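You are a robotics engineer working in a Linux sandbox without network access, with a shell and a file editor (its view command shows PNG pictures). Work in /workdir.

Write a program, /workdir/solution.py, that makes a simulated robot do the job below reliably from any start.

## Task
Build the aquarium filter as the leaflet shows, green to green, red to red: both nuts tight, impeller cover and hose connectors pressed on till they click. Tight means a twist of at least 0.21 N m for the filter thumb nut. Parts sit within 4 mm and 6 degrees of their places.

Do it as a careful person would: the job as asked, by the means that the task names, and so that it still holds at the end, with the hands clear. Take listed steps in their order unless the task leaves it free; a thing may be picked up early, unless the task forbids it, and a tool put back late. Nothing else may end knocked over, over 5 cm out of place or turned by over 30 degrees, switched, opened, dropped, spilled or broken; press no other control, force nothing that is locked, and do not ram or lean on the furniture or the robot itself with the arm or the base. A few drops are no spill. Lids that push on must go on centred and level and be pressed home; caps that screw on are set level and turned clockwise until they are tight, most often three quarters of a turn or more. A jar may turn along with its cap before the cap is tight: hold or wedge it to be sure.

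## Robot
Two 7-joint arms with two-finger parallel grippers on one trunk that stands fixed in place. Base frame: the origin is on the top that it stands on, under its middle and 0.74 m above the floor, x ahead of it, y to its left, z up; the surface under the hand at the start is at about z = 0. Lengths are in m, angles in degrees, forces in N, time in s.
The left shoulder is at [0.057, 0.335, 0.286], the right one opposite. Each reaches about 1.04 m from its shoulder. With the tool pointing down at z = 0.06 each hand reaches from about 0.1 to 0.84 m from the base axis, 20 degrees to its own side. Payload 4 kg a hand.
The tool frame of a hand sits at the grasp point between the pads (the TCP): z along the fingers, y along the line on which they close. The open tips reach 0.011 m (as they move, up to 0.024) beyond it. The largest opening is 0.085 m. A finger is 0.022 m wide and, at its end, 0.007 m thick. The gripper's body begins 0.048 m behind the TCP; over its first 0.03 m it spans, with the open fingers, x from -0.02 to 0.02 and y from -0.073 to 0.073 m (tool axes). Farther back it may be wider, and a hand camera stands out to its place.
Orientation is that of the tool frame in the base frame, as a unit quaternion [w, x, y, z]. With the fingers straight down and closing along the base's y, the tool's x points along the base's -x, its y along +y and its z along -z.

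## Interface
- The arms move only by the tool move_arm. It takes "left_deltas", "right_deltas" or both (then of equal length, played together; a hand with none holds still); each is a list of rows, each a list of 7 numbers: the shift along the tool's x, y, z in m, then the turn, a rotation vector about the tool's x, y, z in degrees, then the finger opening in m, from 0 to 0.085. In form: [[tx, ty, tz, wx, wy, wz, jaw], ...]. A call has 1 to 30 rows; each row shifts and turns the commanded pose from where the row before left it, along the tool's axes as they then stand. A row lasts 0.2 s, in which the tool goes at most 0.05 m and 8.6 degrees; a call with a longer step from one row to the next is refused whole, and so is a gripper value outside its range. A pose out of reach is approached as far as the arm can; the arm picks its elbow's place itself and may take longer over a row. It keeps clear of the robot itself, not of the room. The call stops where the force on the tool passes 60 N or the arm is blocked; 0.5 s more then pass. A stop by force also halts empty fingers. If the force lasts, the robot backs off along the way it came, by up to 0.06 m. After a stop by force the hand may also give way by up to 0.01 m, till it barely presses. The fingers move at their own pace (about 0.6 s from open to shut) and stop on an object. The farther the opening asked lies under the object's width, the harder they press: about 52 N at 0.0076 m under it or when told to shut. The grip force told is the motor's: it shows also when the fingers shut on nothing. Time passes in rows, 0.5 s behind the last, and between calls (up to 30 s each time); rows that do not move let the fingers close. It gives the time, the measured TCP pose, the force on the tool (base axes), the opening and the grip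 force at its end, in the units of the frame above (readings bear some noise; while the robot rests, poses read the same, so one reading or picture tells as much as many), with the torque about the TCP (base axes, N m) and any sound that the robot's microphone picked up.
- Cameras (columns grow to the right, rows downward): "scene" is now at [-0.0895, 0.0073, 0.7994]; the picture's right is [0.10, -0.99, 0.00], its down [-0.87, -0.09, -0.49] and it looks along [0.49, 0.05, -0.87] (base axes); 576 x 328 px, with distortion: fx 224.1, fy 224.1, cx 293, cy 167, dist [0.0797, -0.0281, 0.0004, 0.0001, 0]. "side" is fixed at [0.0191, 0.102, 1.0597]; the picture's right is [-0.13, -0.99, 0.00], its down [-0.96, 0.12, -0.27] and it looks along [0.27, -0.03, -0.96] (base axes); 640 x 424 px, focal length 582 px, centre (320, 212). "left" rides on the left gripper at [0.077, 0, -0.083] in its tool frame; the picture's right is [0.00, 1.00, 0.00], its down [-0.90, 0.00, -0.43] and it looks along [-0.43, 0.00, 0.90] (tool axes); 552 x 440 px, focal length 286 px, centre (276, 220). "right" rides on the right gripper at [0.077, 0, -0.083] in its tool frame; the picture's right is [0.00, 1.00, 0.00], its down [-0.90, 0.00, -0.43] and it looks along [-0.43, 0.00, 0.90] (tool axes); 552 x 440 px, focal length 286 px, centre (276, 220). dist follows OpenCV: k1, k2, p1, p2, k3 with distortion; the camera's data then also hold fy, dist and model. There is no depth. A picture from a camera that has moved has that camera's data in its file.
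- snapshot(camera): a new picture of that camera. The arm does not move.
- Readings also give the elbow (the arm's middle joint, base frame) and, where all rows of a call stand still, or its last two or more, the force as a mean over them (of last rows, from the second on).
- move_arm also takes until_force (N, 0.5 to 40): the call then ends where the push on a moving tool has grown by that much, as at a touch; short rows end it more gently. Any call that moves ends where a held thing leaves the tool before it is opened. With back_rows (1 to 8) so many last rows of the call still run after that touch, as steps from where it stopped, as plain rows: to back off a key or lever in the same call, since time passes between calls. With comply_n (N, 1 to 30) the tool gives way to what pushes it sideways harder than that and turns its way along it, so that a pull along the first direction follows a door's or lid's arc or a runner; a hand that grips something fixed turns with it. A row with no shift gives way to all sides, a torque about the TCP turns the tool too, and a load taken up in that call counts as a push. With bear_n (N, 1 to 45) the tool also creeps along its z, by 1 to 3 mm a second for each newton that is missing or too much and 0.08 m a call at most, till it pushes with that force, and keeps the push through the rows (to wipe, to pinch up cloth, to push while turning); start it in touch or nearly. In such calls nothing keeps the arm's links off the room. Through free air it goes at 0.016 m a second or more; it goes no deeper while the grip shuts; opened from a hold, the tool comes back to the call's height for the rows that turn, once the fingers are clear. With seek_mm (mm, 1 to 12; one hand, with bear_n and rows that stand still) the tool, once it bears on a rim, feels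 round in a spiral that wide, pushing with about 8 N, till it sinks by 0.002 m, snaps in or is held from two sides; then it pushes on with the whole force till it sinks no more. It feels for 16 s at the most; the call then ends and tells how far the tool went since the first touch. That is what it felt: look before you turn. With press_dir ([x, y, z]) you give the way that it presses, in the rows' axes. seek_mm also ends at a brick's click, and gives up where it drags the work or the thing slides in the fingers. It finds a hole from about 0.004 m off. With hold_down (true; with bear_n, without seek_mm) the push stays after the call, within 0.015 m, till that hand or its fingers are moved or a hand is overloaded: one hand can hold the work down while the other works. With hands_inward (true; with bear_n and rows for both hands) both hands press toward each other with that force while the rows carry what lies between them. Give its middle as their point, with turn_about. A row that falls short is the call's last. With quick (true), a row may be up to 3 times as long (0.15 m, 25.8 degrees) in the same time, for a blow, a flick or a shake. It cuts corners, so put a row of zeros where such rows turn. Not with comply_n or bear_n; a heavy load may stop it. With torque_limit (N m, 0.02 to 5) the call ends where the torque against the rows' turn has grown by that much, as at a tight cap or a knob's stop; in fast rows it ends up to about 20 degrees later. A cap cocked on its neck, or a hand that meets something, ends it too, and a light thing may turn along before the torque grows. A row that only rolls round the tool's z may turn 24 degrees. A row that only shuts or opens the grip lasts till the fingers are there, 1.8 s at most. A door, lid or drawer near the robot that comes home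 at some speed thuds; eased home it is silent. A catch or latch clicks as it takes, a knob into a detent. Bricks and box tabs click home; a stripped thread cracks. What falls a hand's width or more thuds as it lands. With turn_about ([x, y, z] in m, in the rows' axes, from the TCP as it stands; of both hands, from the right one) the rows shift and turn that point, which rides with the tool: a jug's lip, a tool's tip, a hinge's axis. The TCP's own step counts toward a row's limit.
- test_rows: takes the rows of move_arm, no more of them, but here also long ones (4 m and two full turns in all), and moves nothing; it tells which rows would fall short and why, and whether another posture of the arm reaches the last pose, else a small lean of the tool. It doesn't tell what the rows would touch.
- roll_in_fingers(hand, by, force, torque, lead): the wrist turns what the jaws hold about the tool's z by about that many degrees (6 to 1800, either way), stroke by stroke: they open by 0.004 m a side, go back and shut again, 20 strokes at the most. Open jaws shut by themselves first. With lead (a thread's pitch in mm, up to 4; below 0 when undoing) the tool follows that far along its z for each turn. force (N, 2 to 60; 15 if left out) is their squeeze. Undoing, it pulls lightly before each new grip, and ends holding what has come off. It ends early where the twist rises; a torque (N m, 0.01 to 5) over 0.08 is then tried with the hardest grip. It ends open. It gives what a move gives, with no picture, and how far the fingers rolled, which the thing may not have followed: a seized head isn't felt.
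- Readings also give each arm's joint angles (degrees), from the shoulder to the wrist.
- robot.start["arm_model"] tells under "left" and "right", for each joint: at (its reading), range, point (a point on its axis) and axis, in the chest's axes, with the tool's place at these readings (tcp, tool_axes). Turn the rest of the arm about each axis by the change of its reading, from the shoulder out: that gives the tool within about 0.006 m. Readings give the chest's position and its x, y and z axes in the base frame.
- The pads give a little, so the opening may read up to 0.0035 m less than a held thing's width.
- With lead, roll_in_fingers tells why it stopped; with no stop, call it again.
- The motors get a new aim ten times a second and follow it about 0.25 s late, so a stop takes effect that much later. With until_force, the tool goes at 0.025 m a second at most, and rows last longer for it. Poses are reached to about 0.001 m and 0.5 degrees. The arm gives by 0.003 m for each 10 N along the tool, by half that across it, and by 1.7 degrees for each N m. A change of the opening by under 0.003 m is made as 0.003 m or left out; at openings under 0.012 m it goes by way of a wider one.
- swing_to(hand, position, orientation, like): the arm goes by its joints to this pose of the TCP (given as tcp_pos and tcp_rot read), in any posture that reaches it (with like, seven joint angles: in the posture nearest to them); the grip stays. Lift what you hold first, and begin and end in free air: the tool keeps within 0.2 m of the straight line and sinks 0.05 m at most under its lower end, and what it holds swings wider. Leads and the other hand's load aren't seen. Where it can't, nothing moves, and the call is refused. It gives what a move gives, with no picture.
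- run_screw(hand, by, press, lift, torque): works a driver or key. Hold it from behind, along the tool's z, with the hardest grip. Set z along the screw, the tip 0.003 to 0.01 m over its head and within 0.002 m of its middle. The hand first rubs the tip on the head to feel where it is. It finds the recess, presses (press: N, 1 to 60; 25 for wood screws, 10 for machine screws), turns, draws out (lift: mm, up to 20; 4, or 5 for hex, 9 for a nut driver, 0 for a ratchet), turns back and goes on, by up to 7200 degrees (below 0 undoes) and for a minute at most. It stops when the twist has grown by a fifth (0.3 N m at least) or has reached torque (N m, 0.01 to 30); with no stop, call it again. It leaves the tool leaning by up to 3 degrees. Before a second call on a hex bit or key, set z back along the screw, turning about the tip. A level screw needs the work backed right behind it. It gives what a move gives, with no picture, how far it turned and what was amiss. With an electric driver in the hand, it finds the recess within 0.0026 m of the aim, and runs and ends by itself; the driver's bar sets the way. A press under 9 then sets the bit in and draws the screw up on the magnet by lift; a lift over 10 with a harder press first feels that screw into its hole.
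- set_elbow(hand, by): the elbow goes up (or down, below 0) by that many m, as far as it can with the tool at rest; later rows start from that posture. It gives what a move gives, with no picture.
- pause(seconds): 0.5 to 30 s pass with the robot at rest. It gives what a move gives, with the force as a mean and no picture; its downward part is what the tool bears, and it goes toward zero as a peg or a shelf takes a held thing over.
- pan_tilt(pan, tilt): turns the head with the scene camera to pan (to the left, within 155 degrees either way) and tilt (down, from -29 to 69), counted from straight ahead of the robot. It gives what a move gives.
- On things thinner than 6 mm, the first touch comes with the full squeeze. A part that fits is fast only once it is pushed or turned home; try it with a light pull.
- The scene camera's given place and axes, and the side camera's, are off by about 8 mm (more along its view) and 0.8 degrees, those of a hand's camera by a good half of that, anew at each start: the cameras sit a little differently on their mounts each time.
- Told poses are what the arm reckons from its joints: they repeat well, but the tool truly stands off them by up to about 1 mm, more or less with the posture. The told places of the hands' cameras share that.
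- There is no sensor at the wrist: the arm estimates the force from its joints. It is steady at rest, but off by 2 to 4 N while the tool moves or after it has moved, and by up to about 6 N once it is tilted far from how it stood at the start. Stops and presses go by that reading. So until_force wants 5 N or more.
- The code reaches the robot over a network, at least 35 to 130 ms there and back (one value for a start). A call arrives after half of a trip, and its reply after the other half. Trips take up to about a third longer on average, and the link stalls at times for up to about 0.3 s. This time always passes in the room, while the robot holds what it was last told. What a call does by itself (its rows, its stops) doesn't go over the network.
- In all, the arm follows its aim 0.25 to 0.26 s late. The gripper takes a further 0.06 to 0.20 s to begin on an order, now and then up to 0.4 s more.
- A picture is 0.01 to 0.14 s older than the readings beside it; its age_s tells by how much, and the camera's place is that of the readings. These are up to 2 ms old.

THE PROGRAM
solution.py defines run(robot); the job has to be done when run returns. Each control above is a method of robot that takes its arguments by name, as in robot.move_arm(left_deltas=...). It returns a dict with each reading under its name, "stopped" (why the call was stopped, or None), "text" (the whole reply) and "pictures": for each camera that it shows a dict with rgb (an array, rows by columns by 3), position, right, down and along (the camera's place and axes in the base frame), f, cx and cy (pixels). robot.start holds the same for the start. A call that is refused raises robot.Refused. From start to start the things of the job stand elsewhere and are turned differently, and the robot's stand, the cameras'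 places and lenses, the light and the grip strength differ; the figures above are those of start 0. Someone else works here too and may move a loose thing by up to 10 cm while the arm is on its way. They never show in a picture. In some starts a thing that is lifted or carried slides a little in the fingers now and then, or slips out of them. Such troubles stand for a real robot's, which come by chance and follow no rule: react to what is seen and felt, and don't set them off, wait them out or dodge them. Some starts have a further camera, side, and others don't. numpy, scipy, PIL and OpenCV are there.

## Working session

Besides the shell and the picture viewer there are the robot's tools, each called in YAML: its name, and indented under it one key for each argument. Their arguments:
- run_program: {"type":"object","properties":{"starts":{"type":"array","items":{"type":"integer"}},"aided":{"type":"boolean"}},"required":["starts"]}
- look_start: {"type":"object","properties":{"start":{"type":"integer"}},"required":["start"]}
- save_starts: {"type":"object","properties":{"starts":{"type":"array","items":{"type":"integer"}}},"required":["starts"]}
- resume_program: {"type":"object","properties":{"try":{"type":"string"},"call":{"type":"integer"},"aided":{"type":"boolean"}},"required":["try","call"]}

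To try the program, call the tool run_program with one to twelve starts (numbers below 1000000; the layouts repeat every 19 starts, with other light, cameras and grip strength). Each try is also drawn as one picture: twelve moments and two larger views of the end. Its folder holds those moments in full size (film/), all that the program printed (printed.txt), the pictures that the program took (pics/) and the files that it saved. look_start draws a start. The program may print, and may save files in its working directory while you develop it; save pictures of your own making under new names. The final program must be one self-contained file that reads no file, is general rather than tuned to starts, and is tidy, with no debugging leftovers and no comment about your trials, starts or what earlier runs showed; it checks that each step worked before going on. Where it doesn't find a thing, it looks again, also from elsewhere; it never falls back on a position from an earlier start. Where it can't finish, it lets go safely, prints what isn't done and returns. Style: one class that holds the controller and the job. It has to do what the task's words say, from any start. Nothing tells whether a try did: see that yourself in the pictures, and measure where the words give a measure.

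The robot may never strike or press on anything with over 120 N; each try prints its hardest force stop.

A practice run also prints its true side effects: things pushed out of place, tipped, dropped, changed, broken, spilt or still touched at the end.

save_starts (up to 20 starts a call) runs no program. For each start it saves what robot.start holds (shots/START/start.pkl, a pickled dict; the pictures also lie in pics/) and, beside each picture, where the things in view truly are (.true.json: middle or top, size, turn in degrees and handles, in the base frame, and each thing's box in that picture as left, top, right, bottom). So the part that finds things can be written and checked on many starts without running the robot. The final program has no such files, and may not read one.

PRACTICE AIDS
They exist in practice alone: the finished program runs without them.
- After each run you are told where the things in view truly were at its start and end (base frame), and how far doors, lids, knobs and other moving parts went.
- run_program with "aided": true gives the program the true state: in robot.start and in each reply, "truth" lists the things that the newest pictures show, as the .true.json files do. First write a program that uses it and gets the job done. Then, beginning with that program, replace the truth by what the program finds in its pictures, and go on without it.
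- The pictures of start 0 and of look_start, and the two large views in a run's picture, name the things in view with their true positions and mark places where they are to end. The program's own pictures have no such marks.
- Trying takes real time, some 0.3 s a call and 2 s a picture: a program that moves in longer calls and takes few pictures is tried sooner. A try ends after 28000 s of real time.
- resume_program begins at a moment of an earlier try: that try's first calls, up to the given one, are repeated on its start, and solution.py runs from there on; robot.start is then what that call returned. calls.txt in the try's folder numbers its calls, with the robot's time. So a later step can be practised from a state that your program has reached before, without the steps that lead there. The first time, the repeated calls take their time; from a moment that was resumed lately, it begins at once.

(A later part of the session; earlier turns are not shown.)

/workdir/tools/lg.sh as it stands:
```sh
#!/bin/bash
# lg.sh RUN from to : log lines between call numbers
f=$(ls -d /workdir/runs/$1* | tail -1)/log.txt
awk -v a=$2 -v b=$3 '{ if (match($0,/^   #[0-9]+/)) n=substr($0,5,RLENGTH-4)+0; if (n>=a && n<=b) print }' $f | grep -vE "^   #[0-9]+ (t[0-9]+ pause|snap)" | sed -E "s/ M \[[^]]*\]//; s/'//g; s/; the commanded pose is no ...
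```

```bash
cd /workdir && sed -n 1,260p src/i_job.py
```

```text
    # ------------------------------------------------------------ choosing grips and places

    def picks(self, part, frame, grips_to_try):
        """For each hand and grip, the easiest way to take a part that lies at this pose."""
        ways, level = [], turn(Z, heading(frame[2])) if part.sort.round and abs(frame[2, 2]) < 0.9 else LEVEL
        for hand, grip in itertools.product(HANDS, grips_to_try):
            frames = [frame @ twin for twin in part.sort.twins]
            tools = [frame @ grip.frame] if grip.rough else [twin @ level @ grip.frame for twin in frames]
            tools = [raised(tool, max(0, MM - lowest(gripper(grip.width), tool))) for tool in tools]
            for gap, squeezed in ((min(OPEN, grip.width + 0.018), 0), (min(OPEN, grip.width + 0.008), 4)):
                cost, k = self.easiest(hand, tools, gap, part)
                if k is not None:
                    cost += squeezed + grip.lean / 15 * grip.fits + 200 * grip.drop + 0.5 * (hand != self.hand)
                    ways.append(Record(cost=cost, part=part, hand=hand, grip=grip, gap=gap, twin=part.sort.twins[k],
                                       hold=inverse(tools[k]) @ frames[k], score=0, sure=not grip.rough, entered=False, setbacks=0))
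                    break
        return sorted(ways, key=lambda way: way.cost)

    def placing(self, way, frames):
        """Cost and number of the pose at which a held part is easiest to let go."""
        tools = [frame @ inverse(way.hold) for frame in frames]
        return self.easiest(way.hand, tools, min(OPEN, way.grip.width + 0.007), way.part)

    def seating(self, way, seat):
        """Cost of putting a part in with this hold, and its seat turned the easiest way."""
        seats = [seat @ twin for twin in way.part.sort.upright]
        cost, k = self.placing(way, [self.filter.frame @ raised(turned, way.grip.drop or 0.002) for turned in seats])
        return (cost, seats[k]) if way.grip.fits and k is not None else (np.inf, None)

    def direct_way(self, part, frame, seat):
        """The easiest way to take a part so that it can go straight into the filter, if there is one."""
        ways = self.picks(part, frame, [grip for grip in part.sort.grips if grip.fits])
        costs = [way.cost + self.seating(way, seat)[0] for way in ways]
        return ways[np.argmin(costs)] if np.isfinite(costs).any() else None

    def free_spots(self, part):
        """Places on the table with room round them: the roomiest and nearest first, those close to the robot last."""
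        balls = np.r_[self.things(part), self.mast(), self.pedestals()]
        room = (cdist(self.spots, balls[::3, :2]) - balls[::3, 3]).min(1) - min(part.sort.size, 0.045)
        worth = (np.minimum(room, 0.08) - 0.1 * np.linalg.norm(self.spots - part.frame[:2, 3], axis=1)
                 + 0.4 * np.minimum(self.spots[:, 0], 0.24))
        chosen = []
        for k in np.argsort(-worth):
            if room[k] > 0.01 and all(np.linalg.norm(self.spots[k] - spot) > 0.05 for spot in chosen + self.shunned):
                chosen.append(self.spots[k])
        return chosen[:25]

    def roomy(self, part, frames):
        """Those of the poses at which a part keeps clear of everything else."""
        rooms = clearance(part.sort.form, frames, np.r_[self.things(part), self.mast(), self.pedestals()])
        return [frame for frame, room in zip(frames, rooms) if room > 0.008]

    def stopover(self, ways, seat):
        """One of the ways, and a pose on the table from which the part can go in, or else can be stood up."""
        part, ways = ways[0].part, [way for way in ways if way.cost < ways[0].cost + 7]
        righting = [grip for grip in part.sort.grips if points_down(grip.frame)]

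        def laid(way, rest):
            level = turn(Z, 90 - heading(way.hold[1])) if part.sort.round else LEVEL
            tools = [rest @ twin @ level @ inverse(way.hold) for twin in part.sort.twins]
            return [tool @ way.hold for tool in tools if points_down(tool) and lowest(gripper(way.gap, True), tool) > 0][:1]

        def leads_on(frame):
            if frame[2, 2] > 0.9:
                return self.direct_way(part, frame, seat)
            return any(way.cost < 4 and laid(way, LEVEL) for way in self.picks(part, frame, righting))

        spots = self.free_spots(part)
        for rest in part.sort.rests[:1 if part.frame[2, 2] > 0.9 else None]:
            lies = [(way, lie) for way in ways for lie in laid(way, rest)][:4]
            for spot, (way, lie) in itertools.product(spots, lies):
                frames = self.roomy(part, [pose(*spot) @ turn(Z, yaw) @ lie for yaw in ALL_ROUND])
                for _ in range(1 if rest[2, 2] > 0.9 else 6):
                    cost, k = self.placing(way, [raised(frame, 0.003) for frame in frames])
                    if cost > 5:
                        break
                    if leads_on(frames[k]):
                        return way, frames[k]
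                    del frames[k]
        raise RuntimeError(f'there is no place to set the {part.name} down')

    # ------------------------------------------------------------ taking and leaving

    def grasp(self, way):
        part, grip = way.part, way.grip
        part.frame = part.frame @ way.twin

        def goal(height):
            return raised(part.frame @ inverse(way.hold), height)

        self.jaw[way.hand] = way.gap
        self.travel(way.hand, goal(0))
        for height, shift in ((0.07, 0.003), (0.025, 0.0012)):
            self.move(goal(height))
            self.track(part, self.look(), shift)
        self.move(goal(0.022))
        met = self.feel(goal(0), 0.004, 8)
        part.lost = met and gap_between(self.tool(), goal(0))[0] > 0.003
        self.expect(not part.lost, f'the fingers met something over the {part.name}')
        self.set_jaw(grip.width - grip.squeeze)
        self.load, way.taken = way, self.aim
        self.expect(self.grasps(), f'the fingers missed the {part.name}')

    def pick(self, way):
        self.grasp(way)
        way.entered = bool(self.glide(raised(self.aim, 0.03), 0.005, until_force=7 if way.part.sort.round else 15))
        self.expect(not way.entered, f'the {way.part.name} is stuck')
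        if way.sure:
            self.check_load(self.look())

    def let_go(self):
        """Opens the fingers just clear of the part and draws them up off it."""
        load, self.load = self.load, None
        load.part.frame = self.tool() @ load.hold
        self.set_jaw(max(self.felt('finger_gap'), load.grip.width) + 0.007)
        self.move(raised(self.aim, 0.03), 0.01)
        self.jaw[self.hand] = OPEN
        self.move(raised(self.aim, 0.03))

    def set_down(self, frame):
        """Puts the held part on the table; where its hold is in doubt, the hand feels its way down."""
        load = self.load
        self.shunned.append(frame[:2, 3])
        self.travel(load.hand, frame @ inverse(load.hold))
        if load.sure:
            self.move(raised(frame, 0.04) @ inverse(load.hold))
            self.check_load(self.look())
            self.move(raised(frame, 0.005) @ inverse(load.hold), 0.01)
        depth = 0.009 if load.sure else lowest(gripper(self.felt('finger_gap')), self.aim) - 0.002
        self.glide(raised(self.aim, -depth), MM if load.sure else 0.003, until_force=6)
        self.let_go()
        load.part.frame, load.part.lost = frame, not load.sure
        self.find(load.part)

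    def unload(self):
        """Sets the held part down on a free place, as it lay when it was taken."""
        part, held = self.load.part, self.load.taken @ self.load.hold
        lie = pose(*-carry(held, part.sort.middle)[:2], -carry(held, part.sort.skin)[:, 2].min()) @ held
        for spot in self.free_spots(part):
            frames = self.roomy(part, [pose(*spot) @ turn(Z, yaw) @ lie for yaw in ALL_ROUND])
            k = self.placing(self.load, [raised(frame, 0.01) for frame in frames])[1]
            if k is not None:
                return self.set_down(frames[k])
        raise RuntimeError(f'there is no place to set the {part.name} down')

    # ------------------------------------------------------------ putting in

    def over(self, seat, height):
        """Tool pose that holds the part at a height over its seat."""
        return self.filter.frame @ raised(seat, height) @ inverse(self.load.hold)

    def height_over(self, seat):
        return (inverse(self.filter.frame @ seat) @ self.tool() @ self.load.hold)[2, 3]

    def line_up(self, seat):
        """Brings the part close over its seat, going by pictures that show both."""
        entry = self.load.part.sort.entry
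        self.travel(self.load.hand, self.over(seat, 0))
        for height in (0.035, 0.009, 0.009, 0.009, 0.009):
            self.move(self.over(seat, entry + height))
            view = self.look()
            self.check_load(view)
            self.track(self.filter, view, 0.002 if height > 0.01 else 0.001)
            shift, turned = gap_between(self.aim, self.over(seat, entry + height))
            if height < 0.01 and shift < 0.0015 and turned < 1.2:
                return self.move(self.over(seat, entry + 0.005))
        raise RuntimeError(f'the {self.load.part.name} does not keep still')

    def lower(self, seat, height, pace, force):
        """Lowers the part to a height over its seat, or till it meets something; tells whether it did."""
        way = self.height_over(seat) - height
        return way > 0 and self.feel(raised(self.aim, -way), pace, force)

    def wriggle(self):
        """Feels for the way on where the part has caught on an edge; a soft one is taken out instead.

        Dragging swivels a part in the fingers, so it is first set down anew all round, and only a short one is dragged.
        """
        def sunk():
            return self.tool()[2, 3] < caught[2, 3] - 0.002

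        part, caught = self.load.part, self.aim
        self.expect(part.sort.form is not FOAM, f'the {part.name} catches')
        for step, way in itertools.product((0.001, 0.0017) if part.sort.round else (0.0015, 0.003), (180, 0, 60, 240, 120, 300)):
            self.move(raised(pose(*step * (self.filter.frame @ turn(Z, way))[:2, 0]) @ caught, 0.004))
            self.feel(raised(self.aim, -0.01), MM, 5)
            if sunk():
                return
        if part.sort.entry < 0.06:
            self.move(raised(caught, 0.002))
            self.bear(8, -Z, seek_mm=3.5)
            self.glide(raised(self.aim, -0.004), MM, until_force=5)
        self.expect(sunk(), f'the {part.name} catches')

    def enter(self, seat):
        """Gets the part past the mouth of its seat."""
        part, self.load.entered = self.load.part, True
        self.lower(seat, part.sort.entry - 0.007, MM, 6)
        if self.height_over(seat) > part.sort.entry - 0.003:
            self.wriggle()
        part.rolled = 0

    def slide_in(self, seat):
        """Lowers a loose part to its seat, or as near to it as the hand can go."""
        part, drop = self.load.part, self.load.grip.drop
        for _ in range(3):
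            if self.lower(seat, max(drop, 0.005), 0.003, 9) and self.height_over(seat) > max(drop, 0.005) + 0.003:
                self.wriggle()
        self.lower(seat, drop or -0.002, 0.0008, 6)
        self.expect(self.height_over(seat) < 0.3 * part.sort.entry, f'the {part.name} sticks')

    def press_home(self, seat):
        """Presses harder and harder, holding the part straight over its seat, till it clicks or is all the way down."""
        part = self.load.part
        self.lower(seat, -0.002, MM, 6)
        axis = self.over(seat, 0)[:2, 3]
        centre = axis + np.clip(self.tool()[:2, 3] - axis, -MM, MM)
        for force in (10, 15, 20, 25, 30, 35, 40, 45, 45):
            if not part.fast:
                self.bear(force, self.push_line(), np.clip(centre - self.tool()[:2, 3], -MM, MM))
        part.fast |= self.height_over(seat) < 0.0015
        self.ease()
        self.expect(part.fast, f'the {part.name} does not click')

    def roll(self, by, torque):
        stopped = self.call('roll_in_fingers', hand=self.hand, by=by, force=15, torque=torque, lead=math.copysign(PITCH, by))
        self.aims[self.hand], self.jaw[self.hand] = self.tool(), self.felt('finger_gap')
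        self.load.part.rolled += math.copysign(self.reading['fingers rolled'], by)
        return stopped

    def screw_tight(self, seat):
        """Centres the fingers on the stud and turns the nut till it is tight. One that binds early is undone."""
        nut, grip = self.load.part, self.load.grip
        self.set_jaw(grip.width + 0.008)
        centred = self.filter.frame @ raised(seat, max(0, self.height_over(seat))) @ grip.frame
        self.move(centred)
        self.load.hold = inverse(grip.frame)
        for _ in range(5):
            stopped = self.roll(1800, TIGHT)
            if stopped:
                break
        twisted = 'torque' in str(stopped)
        nut.fast = twisted and nut.rolled > THREAD
        if not nut.fast:
            while twisted and nut.rolled > -180 and not self.roll(-900, 2 * TIGHT):
                pass
            self.set_jaw(grip.width - grip.squeeze)
            raise RuntimeError('the nut does not run down')

    def standing_in(self, part, seat):
        """How far a part's middle is from its place in the filter, and the seat turned as the part now stands."""
        sits = inverse(self.filter.frame) @ part.frame
        off = carry(sits, part.sort.middle) - carry(seat, part.sort.middle)
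        return off, pose(*seat[:3, 3]) @ turn(Z, heading(sits[:3, 0]))

    def started(self, part, seat):
        """Whether a part that was let go already stands in the mouth of its seat."""
        off = self.standing_in(part, seat)[0]
        return math.hypot(*off[:2]) < 0.005 and off[2] < part.sort.entry - 0.0015 and abs(part.frame[2, 2]) > 0.98
```

```bash
cd /workdir && sed -n 261,510p src/i_job.py; cat src/z_run.py; cat dev/base.py dev/trace.py dev/drop.py
```

```text
    def confirm(self, part, seat, leeway):
        """Looks whether a loose part sits in its place, by the leeway too high at most."""
        view = self.look()
        self.track(self.filter, view, 0.002)
        found = in_seat(part.sort, self.filter.frame @ seat, self.sight(view, part))
        part.lost = found is None
        self.expect(found, f'the {part.name} is not in its place')
        part.frame = found.frame
        off = self.standing_in(part, seat)[0]
        self.expect(math.hypot(*off[:2]) < 0.0035 and off[2] < leeway and angle(part.frame[:3, 2], Z) < 5,
                    f'the {part.name} is not home')

    # ------------------------------------------------------------ the job

    def cramp(self, frame):
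        """How awkward it is to get a hand straight down to the seats of the round parts, with the case at this pose."""
        costs = []
        for name, x, z in LEAFLET:
            sort = KINDS[name]
            if sort.round:
                goals = [frame @ pose(x * MM, 0, z * MM) @ twin @ sort.grips[0].frame for twin in sort.upright]
                costs.append(min(self.easiest(hand, goals, OPEN / 2, self.filter)[0] for hand in HANDS))
        return max(costs)

    def slide_case(self, rank):
        """Slides the case a little way, once and while it is empty, to a pose that ranks lower; tells whether it did."""
        if self.slid or sum(part.name == 'grid' for part in self.parts) < 2:
            return False
        frames = [pose(*turn(Z, way)[:2, 0] * shift) @ self.filter.frame @ turn(Z, yaw)
                  for way in ALL_ROUND for shift in (0.015, 0.04) for yaw in (0, -12, 12)]
        frames = [frame for frame in self.roomy(self.filter, frames) if rank(frame) < rank(self.filter.frame) - 0.005]
        ways = self.picks(self.filter, self.filter.frame, self.filter.sort.grips)
        for frame, way in itertools.product(sorted(frames, key=rank)[:8], ways):
            if self.placing(way, [frame])[0] < 6 and self.cramp(frame) < 6:
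                self.grasp(way)
                self.move(at_height(frame @ inverse(way.hold), self.aim[2, 3]), 0.002)
                self.slid = True
                self.let_go()
                self.track(self.filter, self.look(), 0.003)
                return True
        return False

    def turn_head(self, part):
        """Turns the mast's plate off a part close by, if nothing stands in its sweep; tells whether it did."""
        (pan, tilt), place = self.reading['head pan, tilt'], part.frame[:2, 3]
        goal = float(np.clip(heading(place) - math.copysign(90, place[1]), -80, 80))
        if np.linalg.norm(place) > 0.16 or abs(goal - pan) < 10:
            return False
        sweep = np.concatenate([mast(turned) for turned in np.linspace(pan, goal, 10)])
        sweep, things = sweep[abs(sweep[:, 2] - 0.1) < MM], self.things()
        if (cdist(things[:, :3], sweep[:, :3]) - sweep[:, 3]).min() < 0:
            return False
        self.call('pan_tilt', pan=goal, tilt=min(tilt, 60))
        return True

    def any_way(self, part, limit):
        """The easiest way to take a part just to move it, if there is one that costs less than the limit."""
        ways = self.picks(part, part.frame, part.sort.grips)
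        if not ways or ways[0].cost > AWKWARD:
            ways += self.picks(part, part.frame, rough_grips(part))
        return min((way for way in ways if way.cost < limit), key=lambda way: way.cost, default=None)

    def move_aside(self, part, limit=np.inf):
        """Puts a part on another, free place; tells whether a hand could take it."""
        way = self.any_way(part, limit)
        if way:
            self.shunned.append(part.frame[:2, 3])
            self.pick(way)
            self.unload()
        return bool(way)

    def blockers(self, part):
        """The fewest of a part's nearest neighbours that have to go before a hand can take it with ease."""
        parts = self.parts
        near = sorted((other for other in self.standing(part) if other.name not in ('case', 'stand', 'grid')),
                      key=lambda other: apart(other, part))[:3]
        for group in [*([other] for other in near), near]:
            self.parts = [other for other in parts if all(other is not gone for gone in group)]
            way, self.parts = self.any_way(part, AWKWARD), parts
            if way:
                return group
        return []

    def make_way(self, part):
        """Frees a part that its grips hardly get at: from the mast's plate, by a rough grip, or from what stands by it."""
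        def nearness(frame):
            return -min(0.09, apart(Record(sort=self.filter.sort, frame=frame), part))

        freed = (self.turn_head(part) or self.move_aside(part, AWKWARD) or any(map(self.move_aside, self.blockers(part)))
                 or self.slide_case(nearness) or self.move_aside(part))
        part.vague |= not freed
        self.expect(freed, f'no hand can take the {part.name}')

    def shut_in(self, part):
        """Whether no hand could take a part once the filter is closed."""
        closed = with_part(self.filter.sort, KINDS['lid'], pose(z=RIM))
        parts, self.parts = self.parts, [Record(sort=closed, frame=self.filter.frame, lost=False)]
        takeable = any(way.cost < AWKWARD for grip in part.sort.grips for way in self.picks(part, part.frame, [grip]))
        self.parts = parts
        return not takeable

    def make_room(self):
        """Brings all seats of the case within the hands' reach, and the last parts away from close by it."""
        self.find(self.filter)
        if self.cramp(self.filter.frame) > 6:
            self.slide_case(self.cramp)
        for part in [part for part in self.parts if part.name in ('nut', 'red connector', 'green connector')]:
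            for _ in range(4):
                if self.load:
                    self.unload()
                self.find(part)
                if not self.shut_in(part):
                    break
                self.make_way(part)

    def fetch(self, part, seat):
        """Gets the part into a hand so that it can go in, by way of the table if need be; gives its turned seat."""
        for _ in range(7):
            self.find(self.filter)
            if self.load:
                turned = self.seating(self.load, seat)[1]
                if turned is not None:
                    return turned
                self.set_down(self.stopover([self.load], seat)[1])
            self.find(part)
            way = self.direct_way(part, part.frame, seat)
            if way and (way.cost < 2 * AWKWARD or part.name == 'grid'):
                self.pick(way)
                continue
            ways = self.picks(part, part.frame, part.sort.grips)
            if ways and ways[0].cost < 2 * AWKWARD:
                way, frame = self.stopover(ways, seat)
                self.pick(way)
                self.set_down(frame)
            else:
                self.make_way(part)
        raise RuntimeError(f'the {part.name} cannot be taken so that it goes in')

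    def bring(self, part, seat):
        """Has the part held in the mouth of its seat; gives the seat, turned to suit the hold."""
        if self.load and self.load.part is not part:
            self.unload()
        self.find(self.filter)
        if not self.load:
            self.find(part)
            way = self.started(part, seat) and self.direct_way(part, part.frame, seat)
            if way:
                self.grasp(way)
                way.entered = True
                self.track(self.filter, self.look(), 0.002)
                return self.standing_in(part, seat)[1]
        seat = self.fetch(part, seat)
        self.line_up(seat)
        self.enter(seat)
        return seat

    def install(self, part, seat):
        """Puts a part in and checks it: by its click, by its twist, or by touch and sight."""
        if not part.fast:
            seat = self.bring(part, seat)
            finish = self.press_home if part.name in SNAP_ON else self.screw_tight if part.name == 'nut' else self.slide_in
            finish(seat)
            bottomed = self.height_over(seat) < 0.003 and self.felt('finger_force') > 10
            self.let_go()
            if not part.fast:
                self.confirm(part, seat, 0.007 if bottomed else 0.0035)
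        off, turned = self.standing_in(part, seat)
        self.parts = [other for other in self.parts if other is not part]
        self.tried, self.barred, self.shunned = [], [], []
        self.filter.sort = with_part(self.filter.sort, part.sort, seat if part.fast else pose(*off[:2]) @ turned)

    def get_clear(self):
        """After a setback, sorts out what is still in the hand and backs off. What is held fast is let go."""
        self.call('pause', seconds=1.0)
        self.aims[self.hand] = self.tool()
        self.ease()
        load = self.held
        if load and not load.part.fast and not self.grasps():
            load.part.frame, load.part.lost, self.load = self.tool() @ load.hold, True, None
        elif load and load.entered:
            load.entered = False
            if load.part.fast or self.glide(raised(self.aim, load.part.sort.entry + 0.01), 0.002, until_force=6):
                self.let_go()
        if not self.held:
            self.glide(at_height(self.aim, max(self.aim[2, 3], TRAVEL_HEIGHT)), 0.015)
            self.set_jaw(OPEN)

    def recover(self):
        """Gets clear, puts down a part whose hold is in doubt or keeps failing, and looks what has changed."""
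        self.get_clear()
        if self.load:
            self.load.setbacks += 1
            if self.load.setbacks > 2 or not self.load.sure:
                self.unload()
        elif self.cameras.keys() == set(HANDS):
            self.look_round(self.aim[:3, 3])
        for part in self.missing():
            self.find(part)

    def persist(self, step, *arguments, tries=TRIES):
        """Tries a step till it has worked; tells whether it did."""
        for _ in range(tries):
            try:
                if self.setback:
                    self.recover()
                step(*arguments)
            except (RuntimeError, self.robot.Refused) as trouble:
                self.setback = trouble
            else:
                self.setback = None
                return True
        return False

    def get_ready(self):
        for self.hand in HANDS:
            self.glide(at_height(self.aim, SURVEY_HEIGHT))
        self.survey()

    def build(self):
        todo = list(LEAFLET)
        if self.persist(self.get_ready):
            self.persist(self.make_room, tries=4)
            for name, x, z in LEAFLET:
                part = min((part for part in self.parts if part.name == name), key=lambda part: part.lost)
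                if not self.persist(self.install, part, pose(x * MM, 0, z * MM)):
                    break
                todo.pop(0)
        if todo:
            print(f'Stopped: {self.setback}. Not fitted: {", ".join(name for name, _, _ in todo)}.')
        self.finish()

    def finish(self):
        """Sets down what is still held and takes the hand away."""
        try:
            if self.load:
                self.get_clear()
            if self.load:
                self.unload()
            self.glide(raised(self.aim, 0.08))
        except (RuntimeError, self.robot.Refused) as trouble:
            print(f'The hand could not be cleared: {trouble}.')


def run(robot):
    FilterBuilder(robot).build()
import pickle, time, traceback, os
np.set_printoptions(suppress=True, linewidth=200, precision=2)
LOGF = open('log.txt', 'w', buffering=1)
def log(*a): print(*a, file=LOGF)
def fmt(T): return '[%.1f %.1f %.1f yaw %.1f tilt %.1f]' % (*(T[:3, 3] / MM), heading(T[:3, 0]), angle(T[:3, 2], Z))
def fmtw(T):
    t = twist_of(T); return '(%.2f %.2f %.2f | %.2f %.2f %.2f)' % (*(t[:3] / MM), *np.degrees(t[3:]))
TRUE = {'filter case': 'case', 'drip stand': 'stand', 'filter impeller': 'impeller', 'impeller cover': 'cover', 'filter grid': 'grid',
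        'carbon cartridge': 'carbon cartridge', 'blue filter foam': 'blue foam', 'black filter foam': 'black foam', 'filter lid': 'lid',
        'filter thumb nut': 'nut', 'red hose connector': 'red connector', 'green hose connector': 'green connector'}
def true_frame(t):
    return pose(*t['centre']) @ turn(Z, t['yaw']) @ turn(Y, t['tilt'] if 'grid' not in t['name'] else 0) @ pose(z=-t['size'][2] / 2)
class Spy:
    def __init__(s, robot):
        s.robot, s.start, s.Refused, s.n, s.truth, s.hand = robot, robot.start, robot.Refused, 0, {}, 'right'
    def watch(s, o):
        T = o.get('truth') or []
        for t in T:
            if t['name'] == 'filter case': s.case = t
        for t in T:
            if s.case and t['name'] in TRUE and t['name'] != 'filter case':
                p = carry(inverse(pose(*s.case['centre'][:2]) @ turn(Z, s.case['yaw'])), t['centre']) / MM
                if abs(p[0]) < 125 and abs(p[1]) < 50:
                    key = (TRUE[t['name']], (abs(p[0]) > 25) if 'grid' in t['name'] else p[0] > 0 if 'nut' in t['name'] else 0)
                    s.inside[key] = (*p, t['tilt'], (t['yaw'] - s.case['yaw'] + 90) % 180 - 90, s.n)
        for t in T:
            old = s.seen.setdefault(t['name'], []); c = np.array(t['centre'])
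            if any(np.linalg.norm(c - q) < 0.004 for q in old): continue
            held = s.dev and s.dev.load and TRUE.get(t['name']) == s.dev.load.part.name
            if len(old) >= (2 if t['name'] in ('filter grid', 'filter thumb nut') else 1) and not held: log('   TRUTH #%d' % s.n, t['name'], 'now', t['centre'], t['yaw'], t['tilt'], 'was', old[-1].tolist())
            if not held: old.append(c)
    dev = None; seen = {}; case = None; inside = {}
    def __getattr__(s, name):
        def f(**k):
            s.n += 1
            h = s.hand = k.get('hand') or ('left' if 'left_deltas' in k else 'right' if 'right_deltas' in k else s.hand)
            a = {x: y for x, y in k.items() if 'deltas' not in x and x not in ('orientation', 'like', 'hand')}
            if 'position' in a: a['position'] = np.round(a['position'], 3).tolist()
            if name == 'move_arm':
                r = np.array(k[h + '_deltas']); a['rows'] = len(r); a['sum'] = np.round(r.sum(0)[:6] * [1e3, 1e3, 1e3, 1, 1, 1], 1).tolist(); a['jaw'] = round(float(r[-1, 6]) * 1e3, 1)
            try: o = getattr(s.robot, name)(**k)
            except s.robot.Refused as e:
                log('   #%d' % s.n, name, h, a, 'REFUSED', e); raise
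            if name == 'test_rows':
                log('   #%d test' % s.n, h[0], len(k[h + '_deltas']), o['text'][:160].replace('\n', ' ')); return o
            s.watch(o)
            if name == 'snapshot': s.truth = o.get('truth'); log('   #%d snap' % s.n, k['camera'])
            elif h + '_tcp_pos' in o:
                extra = [l for l in o['text'].split('\n') if l.strip() and not l.startswith(('left_', 'right_', 'time', 'chest', 'head pan')) and 'joints allow' not in l and not l.startswith('truth')]
                log('   #%d t%.0f' % (s.n, o['time']), name, h[0], a, '->', (np.array(o[h + '_tcp_pos']) * 1e3).round(1).tolist(), 'F', o[h + '_wrist_force'], 'M', o[h + '_torque'],
                    'gap %.1f %.0fN' % (o[h + '_finger_gap'] * 1e3, o[h + '_finger_force']), 'STOP' if o['stopped'] else '', ' | '.join(extra).replace('; the commanded pose now lies on the row\'s line, as far along as the tool got', '')[:500],
                    {x: y for x, y in o.items() if not x.startswith(('left', 'right', 'time', 'chest', 'head', 'text', 'stopped', 'pictures', 'truth'))} or '')
            return o
        return f
_match = match
def match(sort, frame, views, freedom, reach=12):
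    f = _match(sort, frame, views, freedom, reach); f.start = frame; MATCHES.append(f); del MATCHES[:-40]; return f
MATCHES = []
_in_fingers = in_fingers
def in_fingers(*a):
    f = _in_fingers(*a); MATCHES.append(f); return f
_near_by = near_by
def near_by(sort, frame, *a):
    f = _near_by(sort, frame, *a); f.start = frame; NEAR.append(f); return f
NEAR = []
def tell(f): return 'score %.2f fill %.2f n %d %s' % (f.score, f.fill, f.count, fmtw(inverse(f.start) @ f.frame))
class Dev(FilterBuilder):
    views = []; setbacks = []
    def snap(self):
        v = super().snap(); v.n = self.robot.n; v.truth = self.robot.truth; v.notes = []; v.state = [(p.name, p.frame, p.lost) for p in self.parts]; self.views.append(v)
        if len(self.views) > 30: self.flush(10)
        return v
    def flush(self, count):
        out = []
        for v in self.views[:count]:
            d = {k: x for k, x in vars(v).items() if k not in ('hiders', 'colours')}; d['image'] = cv2.imencode('.png', v.image.astype(np.uint8))[1]; out.append(d)
        del self.views[:count]
        if out: pickle.dump(out, open('views%04d.pkl' % out[0]['n'], 'wb'))
    def calibrate(self, views):
        c = super().calibrate(views); log('calib %.2f' % c.score, fmtw(inverse(MOUNT) @ c.true), c.balance); return c
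    def take_stock(self, views, *a):
        t = time.process_time(); before = {id(p): p.lost for p in self.parts}; super().take_stock(views, *a)
        log('stock %.0fs' % (time.process_time() - t), *['%s %s;' % (p.name, 'LOST' if p.lost else fmt(p.frame)) for p in self.parts if p.lost or before[id(p)]])
        for v in views: v.notes += [(p.sort.form, p.frame) for p in self.standing()]
    def err(self, name, sort, frame, view):
        c = carry(frame, sort.middle); T = [t for t in view.truth or [] if TRUE.get(t['name']) == name]
        if not T: return 'ERR ?'
        t = min(T, key=lambda t: np.linalg.norm(c - t['centre'])); e = (c - t['centre']) / MM
        if name == 'case': e = (carry(frame, [0, 0, 0.06]) - t['centre']) / MM
        return 'ERR %.1f %.1f %.1f tilt %.0f/%.0f%s' % (*e, angle(frame[:3, 2], Z), t['tilt'], ' BAD' if np.abs(e).max() > 3 else '')
    def track(self, part, view, *a):
        NEAR.clear()
        try: super().track(part, view, *a)
        finally:
            f = NEAR[0]
            log('track', part.name, tell(f), fmt(f.frame), self.err(part.name, part.sort, f.frame, view), 'flip %.2f' % (NEAR[1].worth - f.worth) if len(NEAR) > 1 else ''); view.notes.append((part.sort.form, f.frame))
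    def convey(self, goal):
        t = time.process_time(); ok = super().convey(goal); log('convey', ok, 'cpu %.1f' % (time.process_time() - t)); return ok
    def vault(self, goal, *a):
        ok = super().vault(goal, *a)
        if self.held or not ok: log('vault', ok, 'LOADED' if self.held else '')
        return ok
    def check_load(self, view):
        L = self.load; hold = L.hold; MATCHES.clear(); view.load = (L.part.name, L.hold, L.grip, L.score); view.others = [(p.name, p.frame) for p in self.parts if not p.lost and p is not L.part]
        try: super().check_load(view)
        finally:
            if MATCHES:
                f = MATCHES[-1]; view.notes.append((L.part.sort.form, f.frame)); view.held = f.frame
                log('load', L.part.name, 'score %.2f fill %.2f n %d tries %d' % (f.score, f.fill, f.count, len(MATCHES)), 'change', fmtw(inverse(view.tool) @ f.frame @ inverse(hold)), self.err(L.part.name, L.part.sort, f.frame, view))
    def confirm(self, part, seat, leeway):
        try: super().confirm(part, seat, leeway)
        finally:
            v = self.views[-1]; off = self.standing_in(part, seat)[0]
            log('confirm', part.name, 'lost' if part.lost else '', 'off', (off / MM).round(1), 'leeway', leeway, 'tilt %.1f' % angle(part.frame[:3, 2], Z), self.err(part.name, part.sort, part.frame, v)); v.notes.append((part.sort.form, part.frame))
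    def stopover(self, ways, seat):
        t = time.process_time()
        try: return super().stopover(ways, seat)
        finally:
            if time.process_time() - t > 15 and not os.path.exists('plan.pkl'):
                pickle.dump(({k: v for k, v in self.robot.start.items() if k != 'pictures'}, [(p.name, p.sort, p.frame, p.lost) for p in self.parts], self.clutter, self.spots, seat, ways[0].part.name), open('plan.pkl', 'wb'))
    def height_over(self, seat):
        if getattr(self, 'hn', 0) != self.robot.n: log('   at', fmtw(inverse(self.filter.frame @ seat) @ self.tool() @ self.load.hold))
        self.hn = self.robot.n; return super().height_over(seat)
    def grasp(self, way):
        log('pick', way.part.name, way.hand, 'lean', way.grip.lean, 'rough' if way.grip.rough else 'fits' if way.grip.fits else 'w%.0f' % (way.grip.width / MM), 'cost %.1f' % way.cost, 'cpu %.0f' % time.process_time()); super().grasp(way)
    def set_down(self, frame): log('set down', fmt(frame)); super().set_down(frame)
    def persist(self, step, *a, **k): self.step = a[0].name if a else step.__name__; log('=====', self.step, '#%d' % self.robot.n); return super().persist(step, *a, **k)
    def __setattr__(self, k, v):
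        if k == 'setback' and v: self.note(v)
        super().__setattr__(k, v)
    def note(self, trouble): log('SETBACK #%d' % self.robot.n, trouble); self.setbacks.append('%s #%d: %s' % (self.step, self.robot.n, str(trouble)[:50]))
    def dump(self):
        self.flush(99)
        pickle.dump(dict(start={k: v for k, v in self.robot.start.items() if k != 'pictures'}, parts=[(p.name, p.frame, p.lost) for p in self.parts], clutter=self.clutter, spots=self.spots, cameras=self.cameras), open('state.pkl', 'wb'))
def run(robot):
    d = Dev(Spy(robot)); d.robot.dev = d
    try: d.build()
    except Exception: log(traceback.format_exc()); print(traceback.format_exc()[-500:])
    try:
        d.robot.snapshot(camera=d.hand); d.robot.snapshot(camera='scene')
        log('FINAL', ' '.join('%s(%.1f %.1f %.1f t%.0f)' % (k[0][:5], *v[:4]) for k, v in d.robot.inside.items()))
    except Exception: log(traceback.format_exc())
    log('END', d.setbacks); print(len(d.setbacks), 'setbacks'); d.dump()
# test harness: opens the jaws somewhere on the way, to try the recovery
import random
DROPS = {'impeller': 1, 'cover': 1, 'grid': 1, 'carbon cartridge': 1, 'blue foam': 1, 'black foam': 1, 'lid': 1, 'nut': 1, 'red connector': 1, 'green connector': 0}
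class Dropper(Spy):
    left = 0; due = None
    def __getattr__(s, name):
        f = super().__getattr__(name)
        if name != 'move_arm': return f
        def g(**k):
            d = s.dev; L = d.held
            if L and s.due is not None and not L.entered and 'bear_n' not in k:
                key = d.hand + '_deltas'; rows = k[key]; way = np.cumsum(np.linalg.norm(np.array(rows)[:, :3], axis=1))
                if way[-1] > s.due:
                    n = int(np.argmax(way > s.due)); s.due = None; s.left -= 1; wide = min(OPEN, L.grip.width + 0.008); jaw = rows[-1][6]
                    f(**{**k, key: rows[:max(0, n - 1)] + [r[:6] + [wide] for r in rows[max(0, n - 1):n + 2]]})
                    o = f(**{key: [[0] * 6 + [wide]] * 2}); log('DROP', L.part.name, '#%d' % s.n, '->', (np.array(o[d.hand + '_tcp_pos']) * 1e3).round().tolist())
                    o = dict(f(**{key: [[0] * 6 + [jaw]]})); o['stopped'] = 'the held thing left the tool'; return o
                s.due -= way[-1]
            return f(**k)
        return g
class Drop(Dev):
    def grasp(self, way):
        super().grasp(way); s = self.robot; s.due = None
        if s.left > 0 and way.part.name == self.step and way.grip.fits:
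            seat = carry(self.filter.frame, self.seat[:3, 3]); far = np.linalg.norm(seat - way.part.frame[:3, 3]) + 0.06
            s.due = self.rng.uniform(0.015, 0.05) if self.rng.random() < 0.2 else self.rng.uniform(0.05, far + 0.03)
    def persist(self, step, *a, **k):
        if not a: return super().persist(step, *a, **k)
        self.robot.left, self.seat = DROPS[a[0].name], a[1]
        if super().persist(step, *a, tries=6): return True
        log('GIVEUP', a[0].name); self.failed.append(a[0].name)
        if self.load or a[0].name == 'lid': return False
        self.parts = [p for p in self.parts if p is not a[0]]
        for t in self.robot.snapshot(camera='scene')['truth']:
            if TRUE.get(t['name']) == a[0].name and not any(np.linalg.norm(carry(p.frame, p.sort.middle) - t['centre']) < 0.01 for p in self.standing()):
                log('LEFT', t)
                if np.linalg.norm(np.subtract(t['centre'][:2], self.filter.frame[:2, 3])) < 0.1 and t['centre'][2] > 0.06: return False
                self.clutter = np.r_[self.clutter, [[*t['centre'], 0.02]]]
        return True
def run(robot):
    d = Drop(Dropper(robot)); d.robot.dev = d; d.failed = []; d.rng = random.Random(int(robot.start['pictures']['scene']['rgb'].sum()))
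    try: d.build()
    except Exception: log(traceback.format_exc()); print(traceback.format_exc()[-500:])
    log('END', d.setbacks); print(len(d.setbacks), 'setbacks; gave up', d.failed); d.dump()
```

```bash
cd /workdir && ls runs | tail -12 && cat tools/cl.sh tools/sum.sh && python3 tools/drops.py 028
```

```text
026_start113
026_start117
027_start119
027_start120
027_start121
027_start122
027_start123
027_start128
028_start133
028_start134
028_start136
028_start139
#!/bin/bash
# compact log: cl.sh RUN from to [width]
/workdir/tools/lg.sh $1 $2 $3 400 | grep -vE " pause | snap |^convey| test " | sed -E 's/press_dir: \[[^]]*\], //; s/move_arm //; s/rows: [0-9]+, //; s/ t[0-9]+ / /; s/, -?0\.[0-9], -?0\.[0-9], -?0\.[0-9]\], jaw/], jaw/; s/ M \[[^]]*\]//; s/until_force: /u/; s/bear_n: /b/; s/sum: //; s/stopped in row [0-9]+ \(\w+ hand\): //; s/the force on the tool changed.*//; s/, / /g; s/^ +//' | cut -c1-${4:-150}
#!/bin/bash
# sum.sh RUN from to : main events
/workdir/tools/lg.sh $1 $2 $3 ${4:-150} | grep -E "^(=====|SETBACK|pick|set down|stock|confirm|   TRUTH${5})|pan_tilt"
028_133 75 impeller from [71, 0, 199] -> [49, -15, 82] t0 FAIL +5
028_134 126 impeller from [78, -85, 90] -> same ok +0
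028_134 189 cover from [109, 8, 185] -> [362, 37, 17] t138 ok +1
028_134 372 grid from [-296, -25, 160] -> [-296, -21, 50] t0 ok +0
028_134 442 grid from [-73, -2, 226] -> [-129, 4, 44] t16 FAIL +5
028_134 627 carbon c from [-31, -151, 139] -> same ok +0
028_134 691 blue foa from [-78, 86, 177] -> same ok +0
028_134 757 black fo from [-160, 39, 225] -> [-182, 46, 49] t10 FAIL +5
028_136 74 impeller from [126, 344, 129] -> [124, 385, 12] t76 ok +0
028_136 162 cover from [71, -1, 185] -> [49, -121, 17] t138 ok +0
028_136 304 grid from [-9, 21, 194] -> [-9, 218, 15] t107 ok +2
028_136 495 grid from [-98, 207, 115] -> same ok +0
028_136 562 carbon c from [83, 67, 198] -> [107, 90, 45] t0 ok +0
028_136 654 blue foa from [68, -51, 226] -> [140, -172, 30] t104 ok +3
028_136 1121 black fo from [-69, 21, 227] -> [21, 109, 20] t90 ok +0
028_136 1186 lid from [268, -16, 150] -> same ok +0
028_136 1267 nut from [117, -136, 58] -> [114, -134, 9] t0 ok +0
028_136 1347 nut from [156, -93, 52] -> same ok +0
028_136 1476 red conn from [167, -140, 79] -> [180, -160, 24] t0 FAIL +5
028_139 75 impeller from [-106, -157, 149] -> [-116, -101, 12] t76 ok +1
028_139 215 cover from [85, -183, 155] -> [366, -8, 22] t90 ok +0
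028_139 383 grid from [-107, -38, 222] -> [-109, -127, 2] t90 FAIL +5
028_139 491 grid from [-288, -84, 175] -> [-251, -160, 17] t109 FAIL +5
028_139 600 carbon c from [17, -125, 174] -> [20, -145, 45] t0 ok +0
028_139 663 blue foa from [-61, 90, 199] -> [-75, 106, 81] t0 FAIL +5
028_139 984 black fo from [-251, 58, 120] -> [-284, 74, 45] t0 ok +0
028_139 1047 lid from [12, 84, 200] -> [39, 94, 79] t25 FAIL +5
```

```bash
cd /workdir && tools/sum.sh 028_start136 1470 1900 170 "|load|track|DROP" | head -70
```

```text
load red connector score 0.56 fill 0.81 n 68 tries 1 change (-0.19 0.04 0.73 | 0.01 0.57 -0.00) ERR 0.0 0.4 -0.2 tilt 1/0
DROP red connector #1476 -> [309.0, -138.0, 79.0]
SETBACK #1477 the held thing left the tool
   TRUTH #1479 red hose connector now [0.312, -0.162, 0.024] -43.0 0 was [0.34, -0.289, 0.024]
stock 3s red connector [311.8 -161.8 0.0 yaw -180.0 tilt 0.0];
stock 2s red connector [312.2 -161.8 0.0 yaw -90.0 tilt 0.0];
pick red connector left lean 0 fits cost 1.7 cpu 245
track red connector score 0.47 fill 0.86 n 78 (-0.25 0.04 -0.31 | -0.00 0.00 0.00) [312.3 -162.1 -0.3 yaw 120.0 tilt 0.0] ERR 0.3 -0.1 -0.3 tilt 0/0 
track red connector score 0.53 fill 0.82 n 101 (0.15 0.03 -0.19 | -0.00 0.01 0.00) [312.2 -162.0 -0.2 yaw 120.0 tilt 0.0] ERR 0.2 0.1 -0.2 tilt 0/0 
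load red connector score 0.75 fill 0.72 n 69 tries 1 change (-0.18 0.02 0.80 | 0.06 0.60 -0.00) ERR 0.0 0.4 -0.4 tilt 0/0
load red connector score 0.45 fill 0.81 n 70 tries 2 change (-0.34 0.00 0.53 | 0.00 1.12 -0.00) ERR -0.3 -0.1 -0.5 tilt 1/1
track case score 0.63 fill 0.99 n 333 (1.81 -0.23 -0.53 | -0.01 -0.06 -0.18) [220.8 61.4 -0.5 yaw -26.6 tilt 0.1] ERR 0.9 0.5 -0.5 tilt 0/0 
load red connector score 0.28 fill 0.83 n 70 tries 2 change (-0.02 -0.03 -0.98 | -0.02 0.05 0.00) ERR -0.1 -0.2 0.2 tilt 1/1
SETBACK #1534 the red connector is askew in the fingers
set down [370.7 159.7 0.4 yaw 150.0 tilt 1.7]
   TRUTH #1539 red hose connector now [0.37, 0.161, 0.024] -14.0 0 was [0.312, -0.162, 0.024]
stock 3s red connector [370.2 160.8 0.0 yaw 90.0 tilt 0.0];
stock 3s red connector [369.9 160.7 0.0 yaw 0.0 tilt 0.0];
pick red connector left lean 0 fits cost 1.5 cpu 254
track red connector score 0.58 fill 0.83 n 78 (-0.45 0.08 -0.44 | 0.00 -0.00 0.00) [370.3 160.6 -0.4 yaw -180.0 tilt 0.0] ERR 0.3 -0.4 -0.4 tilt 0/0 
track red connector score 0.62 fill 0.81 n 101 (0.15 -0.03 -0.64 | 0.01 -0.00 0.00) [370.2 160.7 -0.6 yaw -180.0 tilt 0.0] ERR 0.2 -0.3 -0.6 tilt 0/0 
load red connector score 0.58 fill 0.67 n 69 tries 1 change (0.14 -0.13 0.70 | -0.12 -0.56 -0.00) ERR 0.3 0.1 -0.0 tilt 1/0
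load red connector score 0.48 fill 0.67 n 67 tries 2 change (-2.61 -0.02 -6.71 | -0.05 9.41 0.02) ERR 1.6 -0.8 7.3 tilt 9/0 BAD
track case score 0.63 fill 0.99 n 310 (1.20 1.05 -1.01 | -0.00 -0.05 -0.03) [221.0 62.1 -1.0 yaw -26.7 tilt 0.0] ERR 1.0 1.1 -1.0 tilt 0/0 
load red connector score 0.32 fill 0.83 n 73 tries 2 change (1.70 0.08 6.79 | 0.07 -2.33 -0.01) ERR 2.1 -0.5 -0.6 tilt 2/9
SETBACK #1595 the red connector is askew in the fingers
set down [431.8 -53.3 1.8 yaw 120.0 tilt 8.9]
   TRUTH #1600 red hose connector now [0.429, -0.049, 0.024] -70.0 0 was [0.37, 0.161, 0.024]
stock 3s red connector [429.2 -49.0 0.0 yaw -180.0 tilt 0.0];
stock 2s red connector [429.2 -49.2 -0.0 yaw -180.0 tilt 0.0];
pick red connector left lean 0 fits cost 1.2 cpu 264
track red connector score 0.51 fill 0.87 n 78 (-0.44 -0.29 -0.30 | 0.00 -0.00 -0.00) [429.7 -49.1 -0.3 yaw 150.0 tilt 0.0] ERR 0.7 -0.1 -0.3 tilt 0/0 
track red connector score 0.59 fill 0.82 n 101 (0.17 0.19 -0.28 | 0.01 0.01 0.00) [429.5 -49.2 -0.3 yaw 150.0 tilt 0.0] ERR 0.4 -0.2 -0.3 tilt 0/0 
load red connector score 0.52 fill 0.70 n 69 tries 2 change (-0.21 -0.04 0.68 | -0.05 0.54 0.00) ERR -0.4 -0.3 -0.3 tilt 0/0
load red connector score 0.43 fill 0.77 n 70 tries 2 change (-0.68 -0.02 -0.96 | 0.03 2.39 -0.00) ERR 0.6 0.0 0.9 tilt 3/0
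track case score 0.65 fill 0.94 n 545 (1.41 -0.82 -0.19 | -0.04 0.00 0.03) [220.4 61.5 -0.2 yaw -26.7 tilt 0.1] ERR 0.5 0.6 -0.2 tilt 0/0 
load red connector score 0.34 fill 0.73 n 69 tries 2 change (0.18 0.07 -0.06 | 0.09 -0.62 -0.01) ERR 0.5 -0.1 1.3 tilt 1/3
SETBACK #1656 the red connector is askew in the fingers
set down [431.1 129.4 0.6 yaw 150.0 tilt 2.9]
   TRUTH #1661 red hose connector now [0.429, 0.13, 0.024] -71.0 0 was [0.429, -0.049, 0.024]
stock 3s red connector [429.6 130.3 0.0 yaw -180.0 tilt 0.0];
stock 3s red connector [429.6 130.3 0.0 yaw -90.0 tilt 0.0];
pick red connector left lean 0 fits cost 1.1 cpu 274
track red connector score 0.54 fill 0.86 n 78 (-0.27 0.04 -0.35 | 0.00 0.00 0.00) [429.9 130.2 -0.4 yaw -180.0 tilt 0.0] ERR 0.9 0.2 -0.4 tilt 0/0 
track red connector score 0.62 fill 0.82 n 101 (0.42 -0.13 -0.40 | 0.01 0.00 0.00) [429.5 130.4 -0.4 yaw -180.0 tilt 0.0] ERR 0.5 0.4 -0.4 tilt 0/0 
load red connector score 0.60 fill 0.67 n 69 tries 1 change (0.12 -0.14 1.10 | -0.11 -0.43 -0.00) ERR 0.0 -0.2 -0.1 tilt 0/0
load red connector score 0.40 fill 0.87 n 70 tries 2 change (-0.67 0.32 -1.37 | 0.33 2.73 -0.04) ERR 0.5 0.3 1.2 tilt 3/0
track case score 0.60 fill 0.99 n 304 (0.45 0.57 -1.18 | 0.01 -0.06 0.08) [221.1 61.8 -1.2 yaw -26.6 tilt 0.1] ERR 1.1 0.9 -1.2 tilt 0/0 
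load red connector score 0.35 fill 0.88 n 71 tries 2 change (0.33 0.22 0.74 | 0.24 -1.04 -0.01) ERR 0.6 0.3 0.4 tilt 1/2
SETBACK #1717 the red connector is askew in the fingers
set down [400.6 -110.8 0.5 yaw 120.0 tilt 2.3]
   TRUTH #1722 red hose connector now [0.401, -0.111, 0.024] -130.0 0 was [0.429, 0.13, 0.024]
stock 3s red connector [400.9 -110.9 0.0 yaw 0.0 tilt 0.0];
stock 3s red connector [401.1 -110.8 0.0 yaw 0.0 tilt 0.0];
pick red connector left lean 0 fits cost 1.2 cpu 283
track red connector score 0.45 fill 0.89 n 78 (-0.42 -0.04 -0.23 | -0.00 -0.00 -0.00) [401.4 -111.0 -0.2 yaw 150.0 tilt 0.0] ERR 0.4 -0.0 -0.2 tilt 0/0 
track red connector score 0.48 fill 0.89 n 101 (0.50 -0.03 -0.34 | -0.00 0.00 0.00) [401.0 -110.7 -0.3 yaw 150.0 tilt 0.0] ERR -0.0 0.3 -0.3 tilt 0/0 
load red connector score 0.48 fill 0.84 n 69 tries 2 change (-0.07 -0.02 0.64 | 0.07 0.02 -0.00) ERR 0.6 -0.3 0.2 tilt 0/0
load red connector score 0.40 fill 0.74 n 70 tries 2 change (-0.92 0.02 -0.98 | 0.02 3.22 -0.00) ERR -0.1 -0.6 0.8 tilt 3/0
track case score 0.63 fill 0.92 n 544 (0.73 -1.45 -0.08 | -0.07 0.02 0.03) [220.1 61.4 -0.1 yaw -26.7 tilt 0.2] ERR 0.2 0.6 -0.1 tilt 0/0 
load red connector score 0.31 fill 0.69 n 69 tries 2 change (0.38 -0.02 -0.14 | 0.05 -1.28 -0.01) ERR 0.3 -0.1 1.0 tilt 1/3
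SETBACK #1778 the red connector is askew in the fingers
set down [431.2 189.3 0.7 yaw 150.0 tilt 3.2]
   TRUTH #1783 red hose connector now [0.429, 0.19, 0.024] -130.0 0 was [0.401, -0.111, 0.024]
stock 3s red connector [429.6 190.1 0.0 yaw -180.0 tilt 0.0];
stock 3s red connector [429.6 190.1 0.0 yaw -180.0 tilt 0.0];
```

```bash
cd /workdir/tools && cat show.py && grep -n "snap" ../runs/028_start136/log.txt | awk '{print $2}' | tr -d '#' | awk '$1>1515 && $1<1600' | tr '\n' ' '
```

```text
from lib import *
def folder(run): return sorted(glob.glob(f'/workdir/runs/{run}*'))[-1]
def load(run): return pickle.load(open(folder(run)+'/state.pkl','rb'))
def views(run):
    V=[]
    for f in sorted(glob.glob(folder(run)+'/views[0-9]*.pkl')):
        for d in pickle.load(open(f,'rb')):
            v=Record(**d); v.image=cv2.imdecode(v.image,1).astype(np.float32); v.hiders=[(gripper(v.gap),v.tool)]; V.append(v)
    return V
def overlay(v,scale=1.7,crop=None,notes=None):
    items=v.notes if notes is None else notes
    im=np.clip(v.image[...,::-1],0,255)/255.; im=(255*im**(1/1.3)).astype(np.uint8)
    x0,y0,x1,y1=crop or (0,0,552,440)
    im=cv2.warpAffine(im,np.array([[scale,0,-x0*scale],[0,scale,-y0*scale]],float),(int((x1-x0)*scale),int((y1-y0)*scale)),flags=cv2.INTER_CUBIC)
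    for k,(form,frame) in enumerate(items):
        p=probe(form,frame,Record(**{**vars(v),'hiders':v.hiders+[o for j,o in enumerate(items) if j!=k and o[0] is not form]}),2)
        if p is None: continue
        for q,w in zip(p.pixels,(p.weight*(np.abs(p.offset)<0.8)).max(1)): cv2.circle(im,tuple(np.rint((q-[x0,y0])*scale*16).astype(int)),14,(0,255,0) if w>0.4 else (255,0,255),-1,cv2.LINE_AA,4)
    return im
if __name__=='__main__':
    ims=[];labels=[]; run=sys.argv[1]; V=views(run); sc=float(sys.argv[3]); crop=eval(os.environ.get('CROP','None'))
    for a in sys.argv[4:]:
        if 'start' in a: run=a; V=views(run); continue
        n=int(a); v=min(V,key=lambda v:abs(v.n-abs(n))); ims.append(overlay(v,sc,crop,[] if n<0 else None)); labels.append(f'{run[4:]} #{v.n}')
    montage(ims,int(sys.argv[2]),'/workdir/view/a.png',1,labels)
1517 1520 1526 1531 1534 1545 1548 1551 1554 1558 1563 1568 1573 1578 1581 1587 1592 1595 
```

```bash
cd /workdir/tools && CROP=200,180,350,380 python3 show.py 028_start136 4 2.6 -1526 -1531 -1534 -1592 1526 1531 1534 1592
```

```text
(no output)
```

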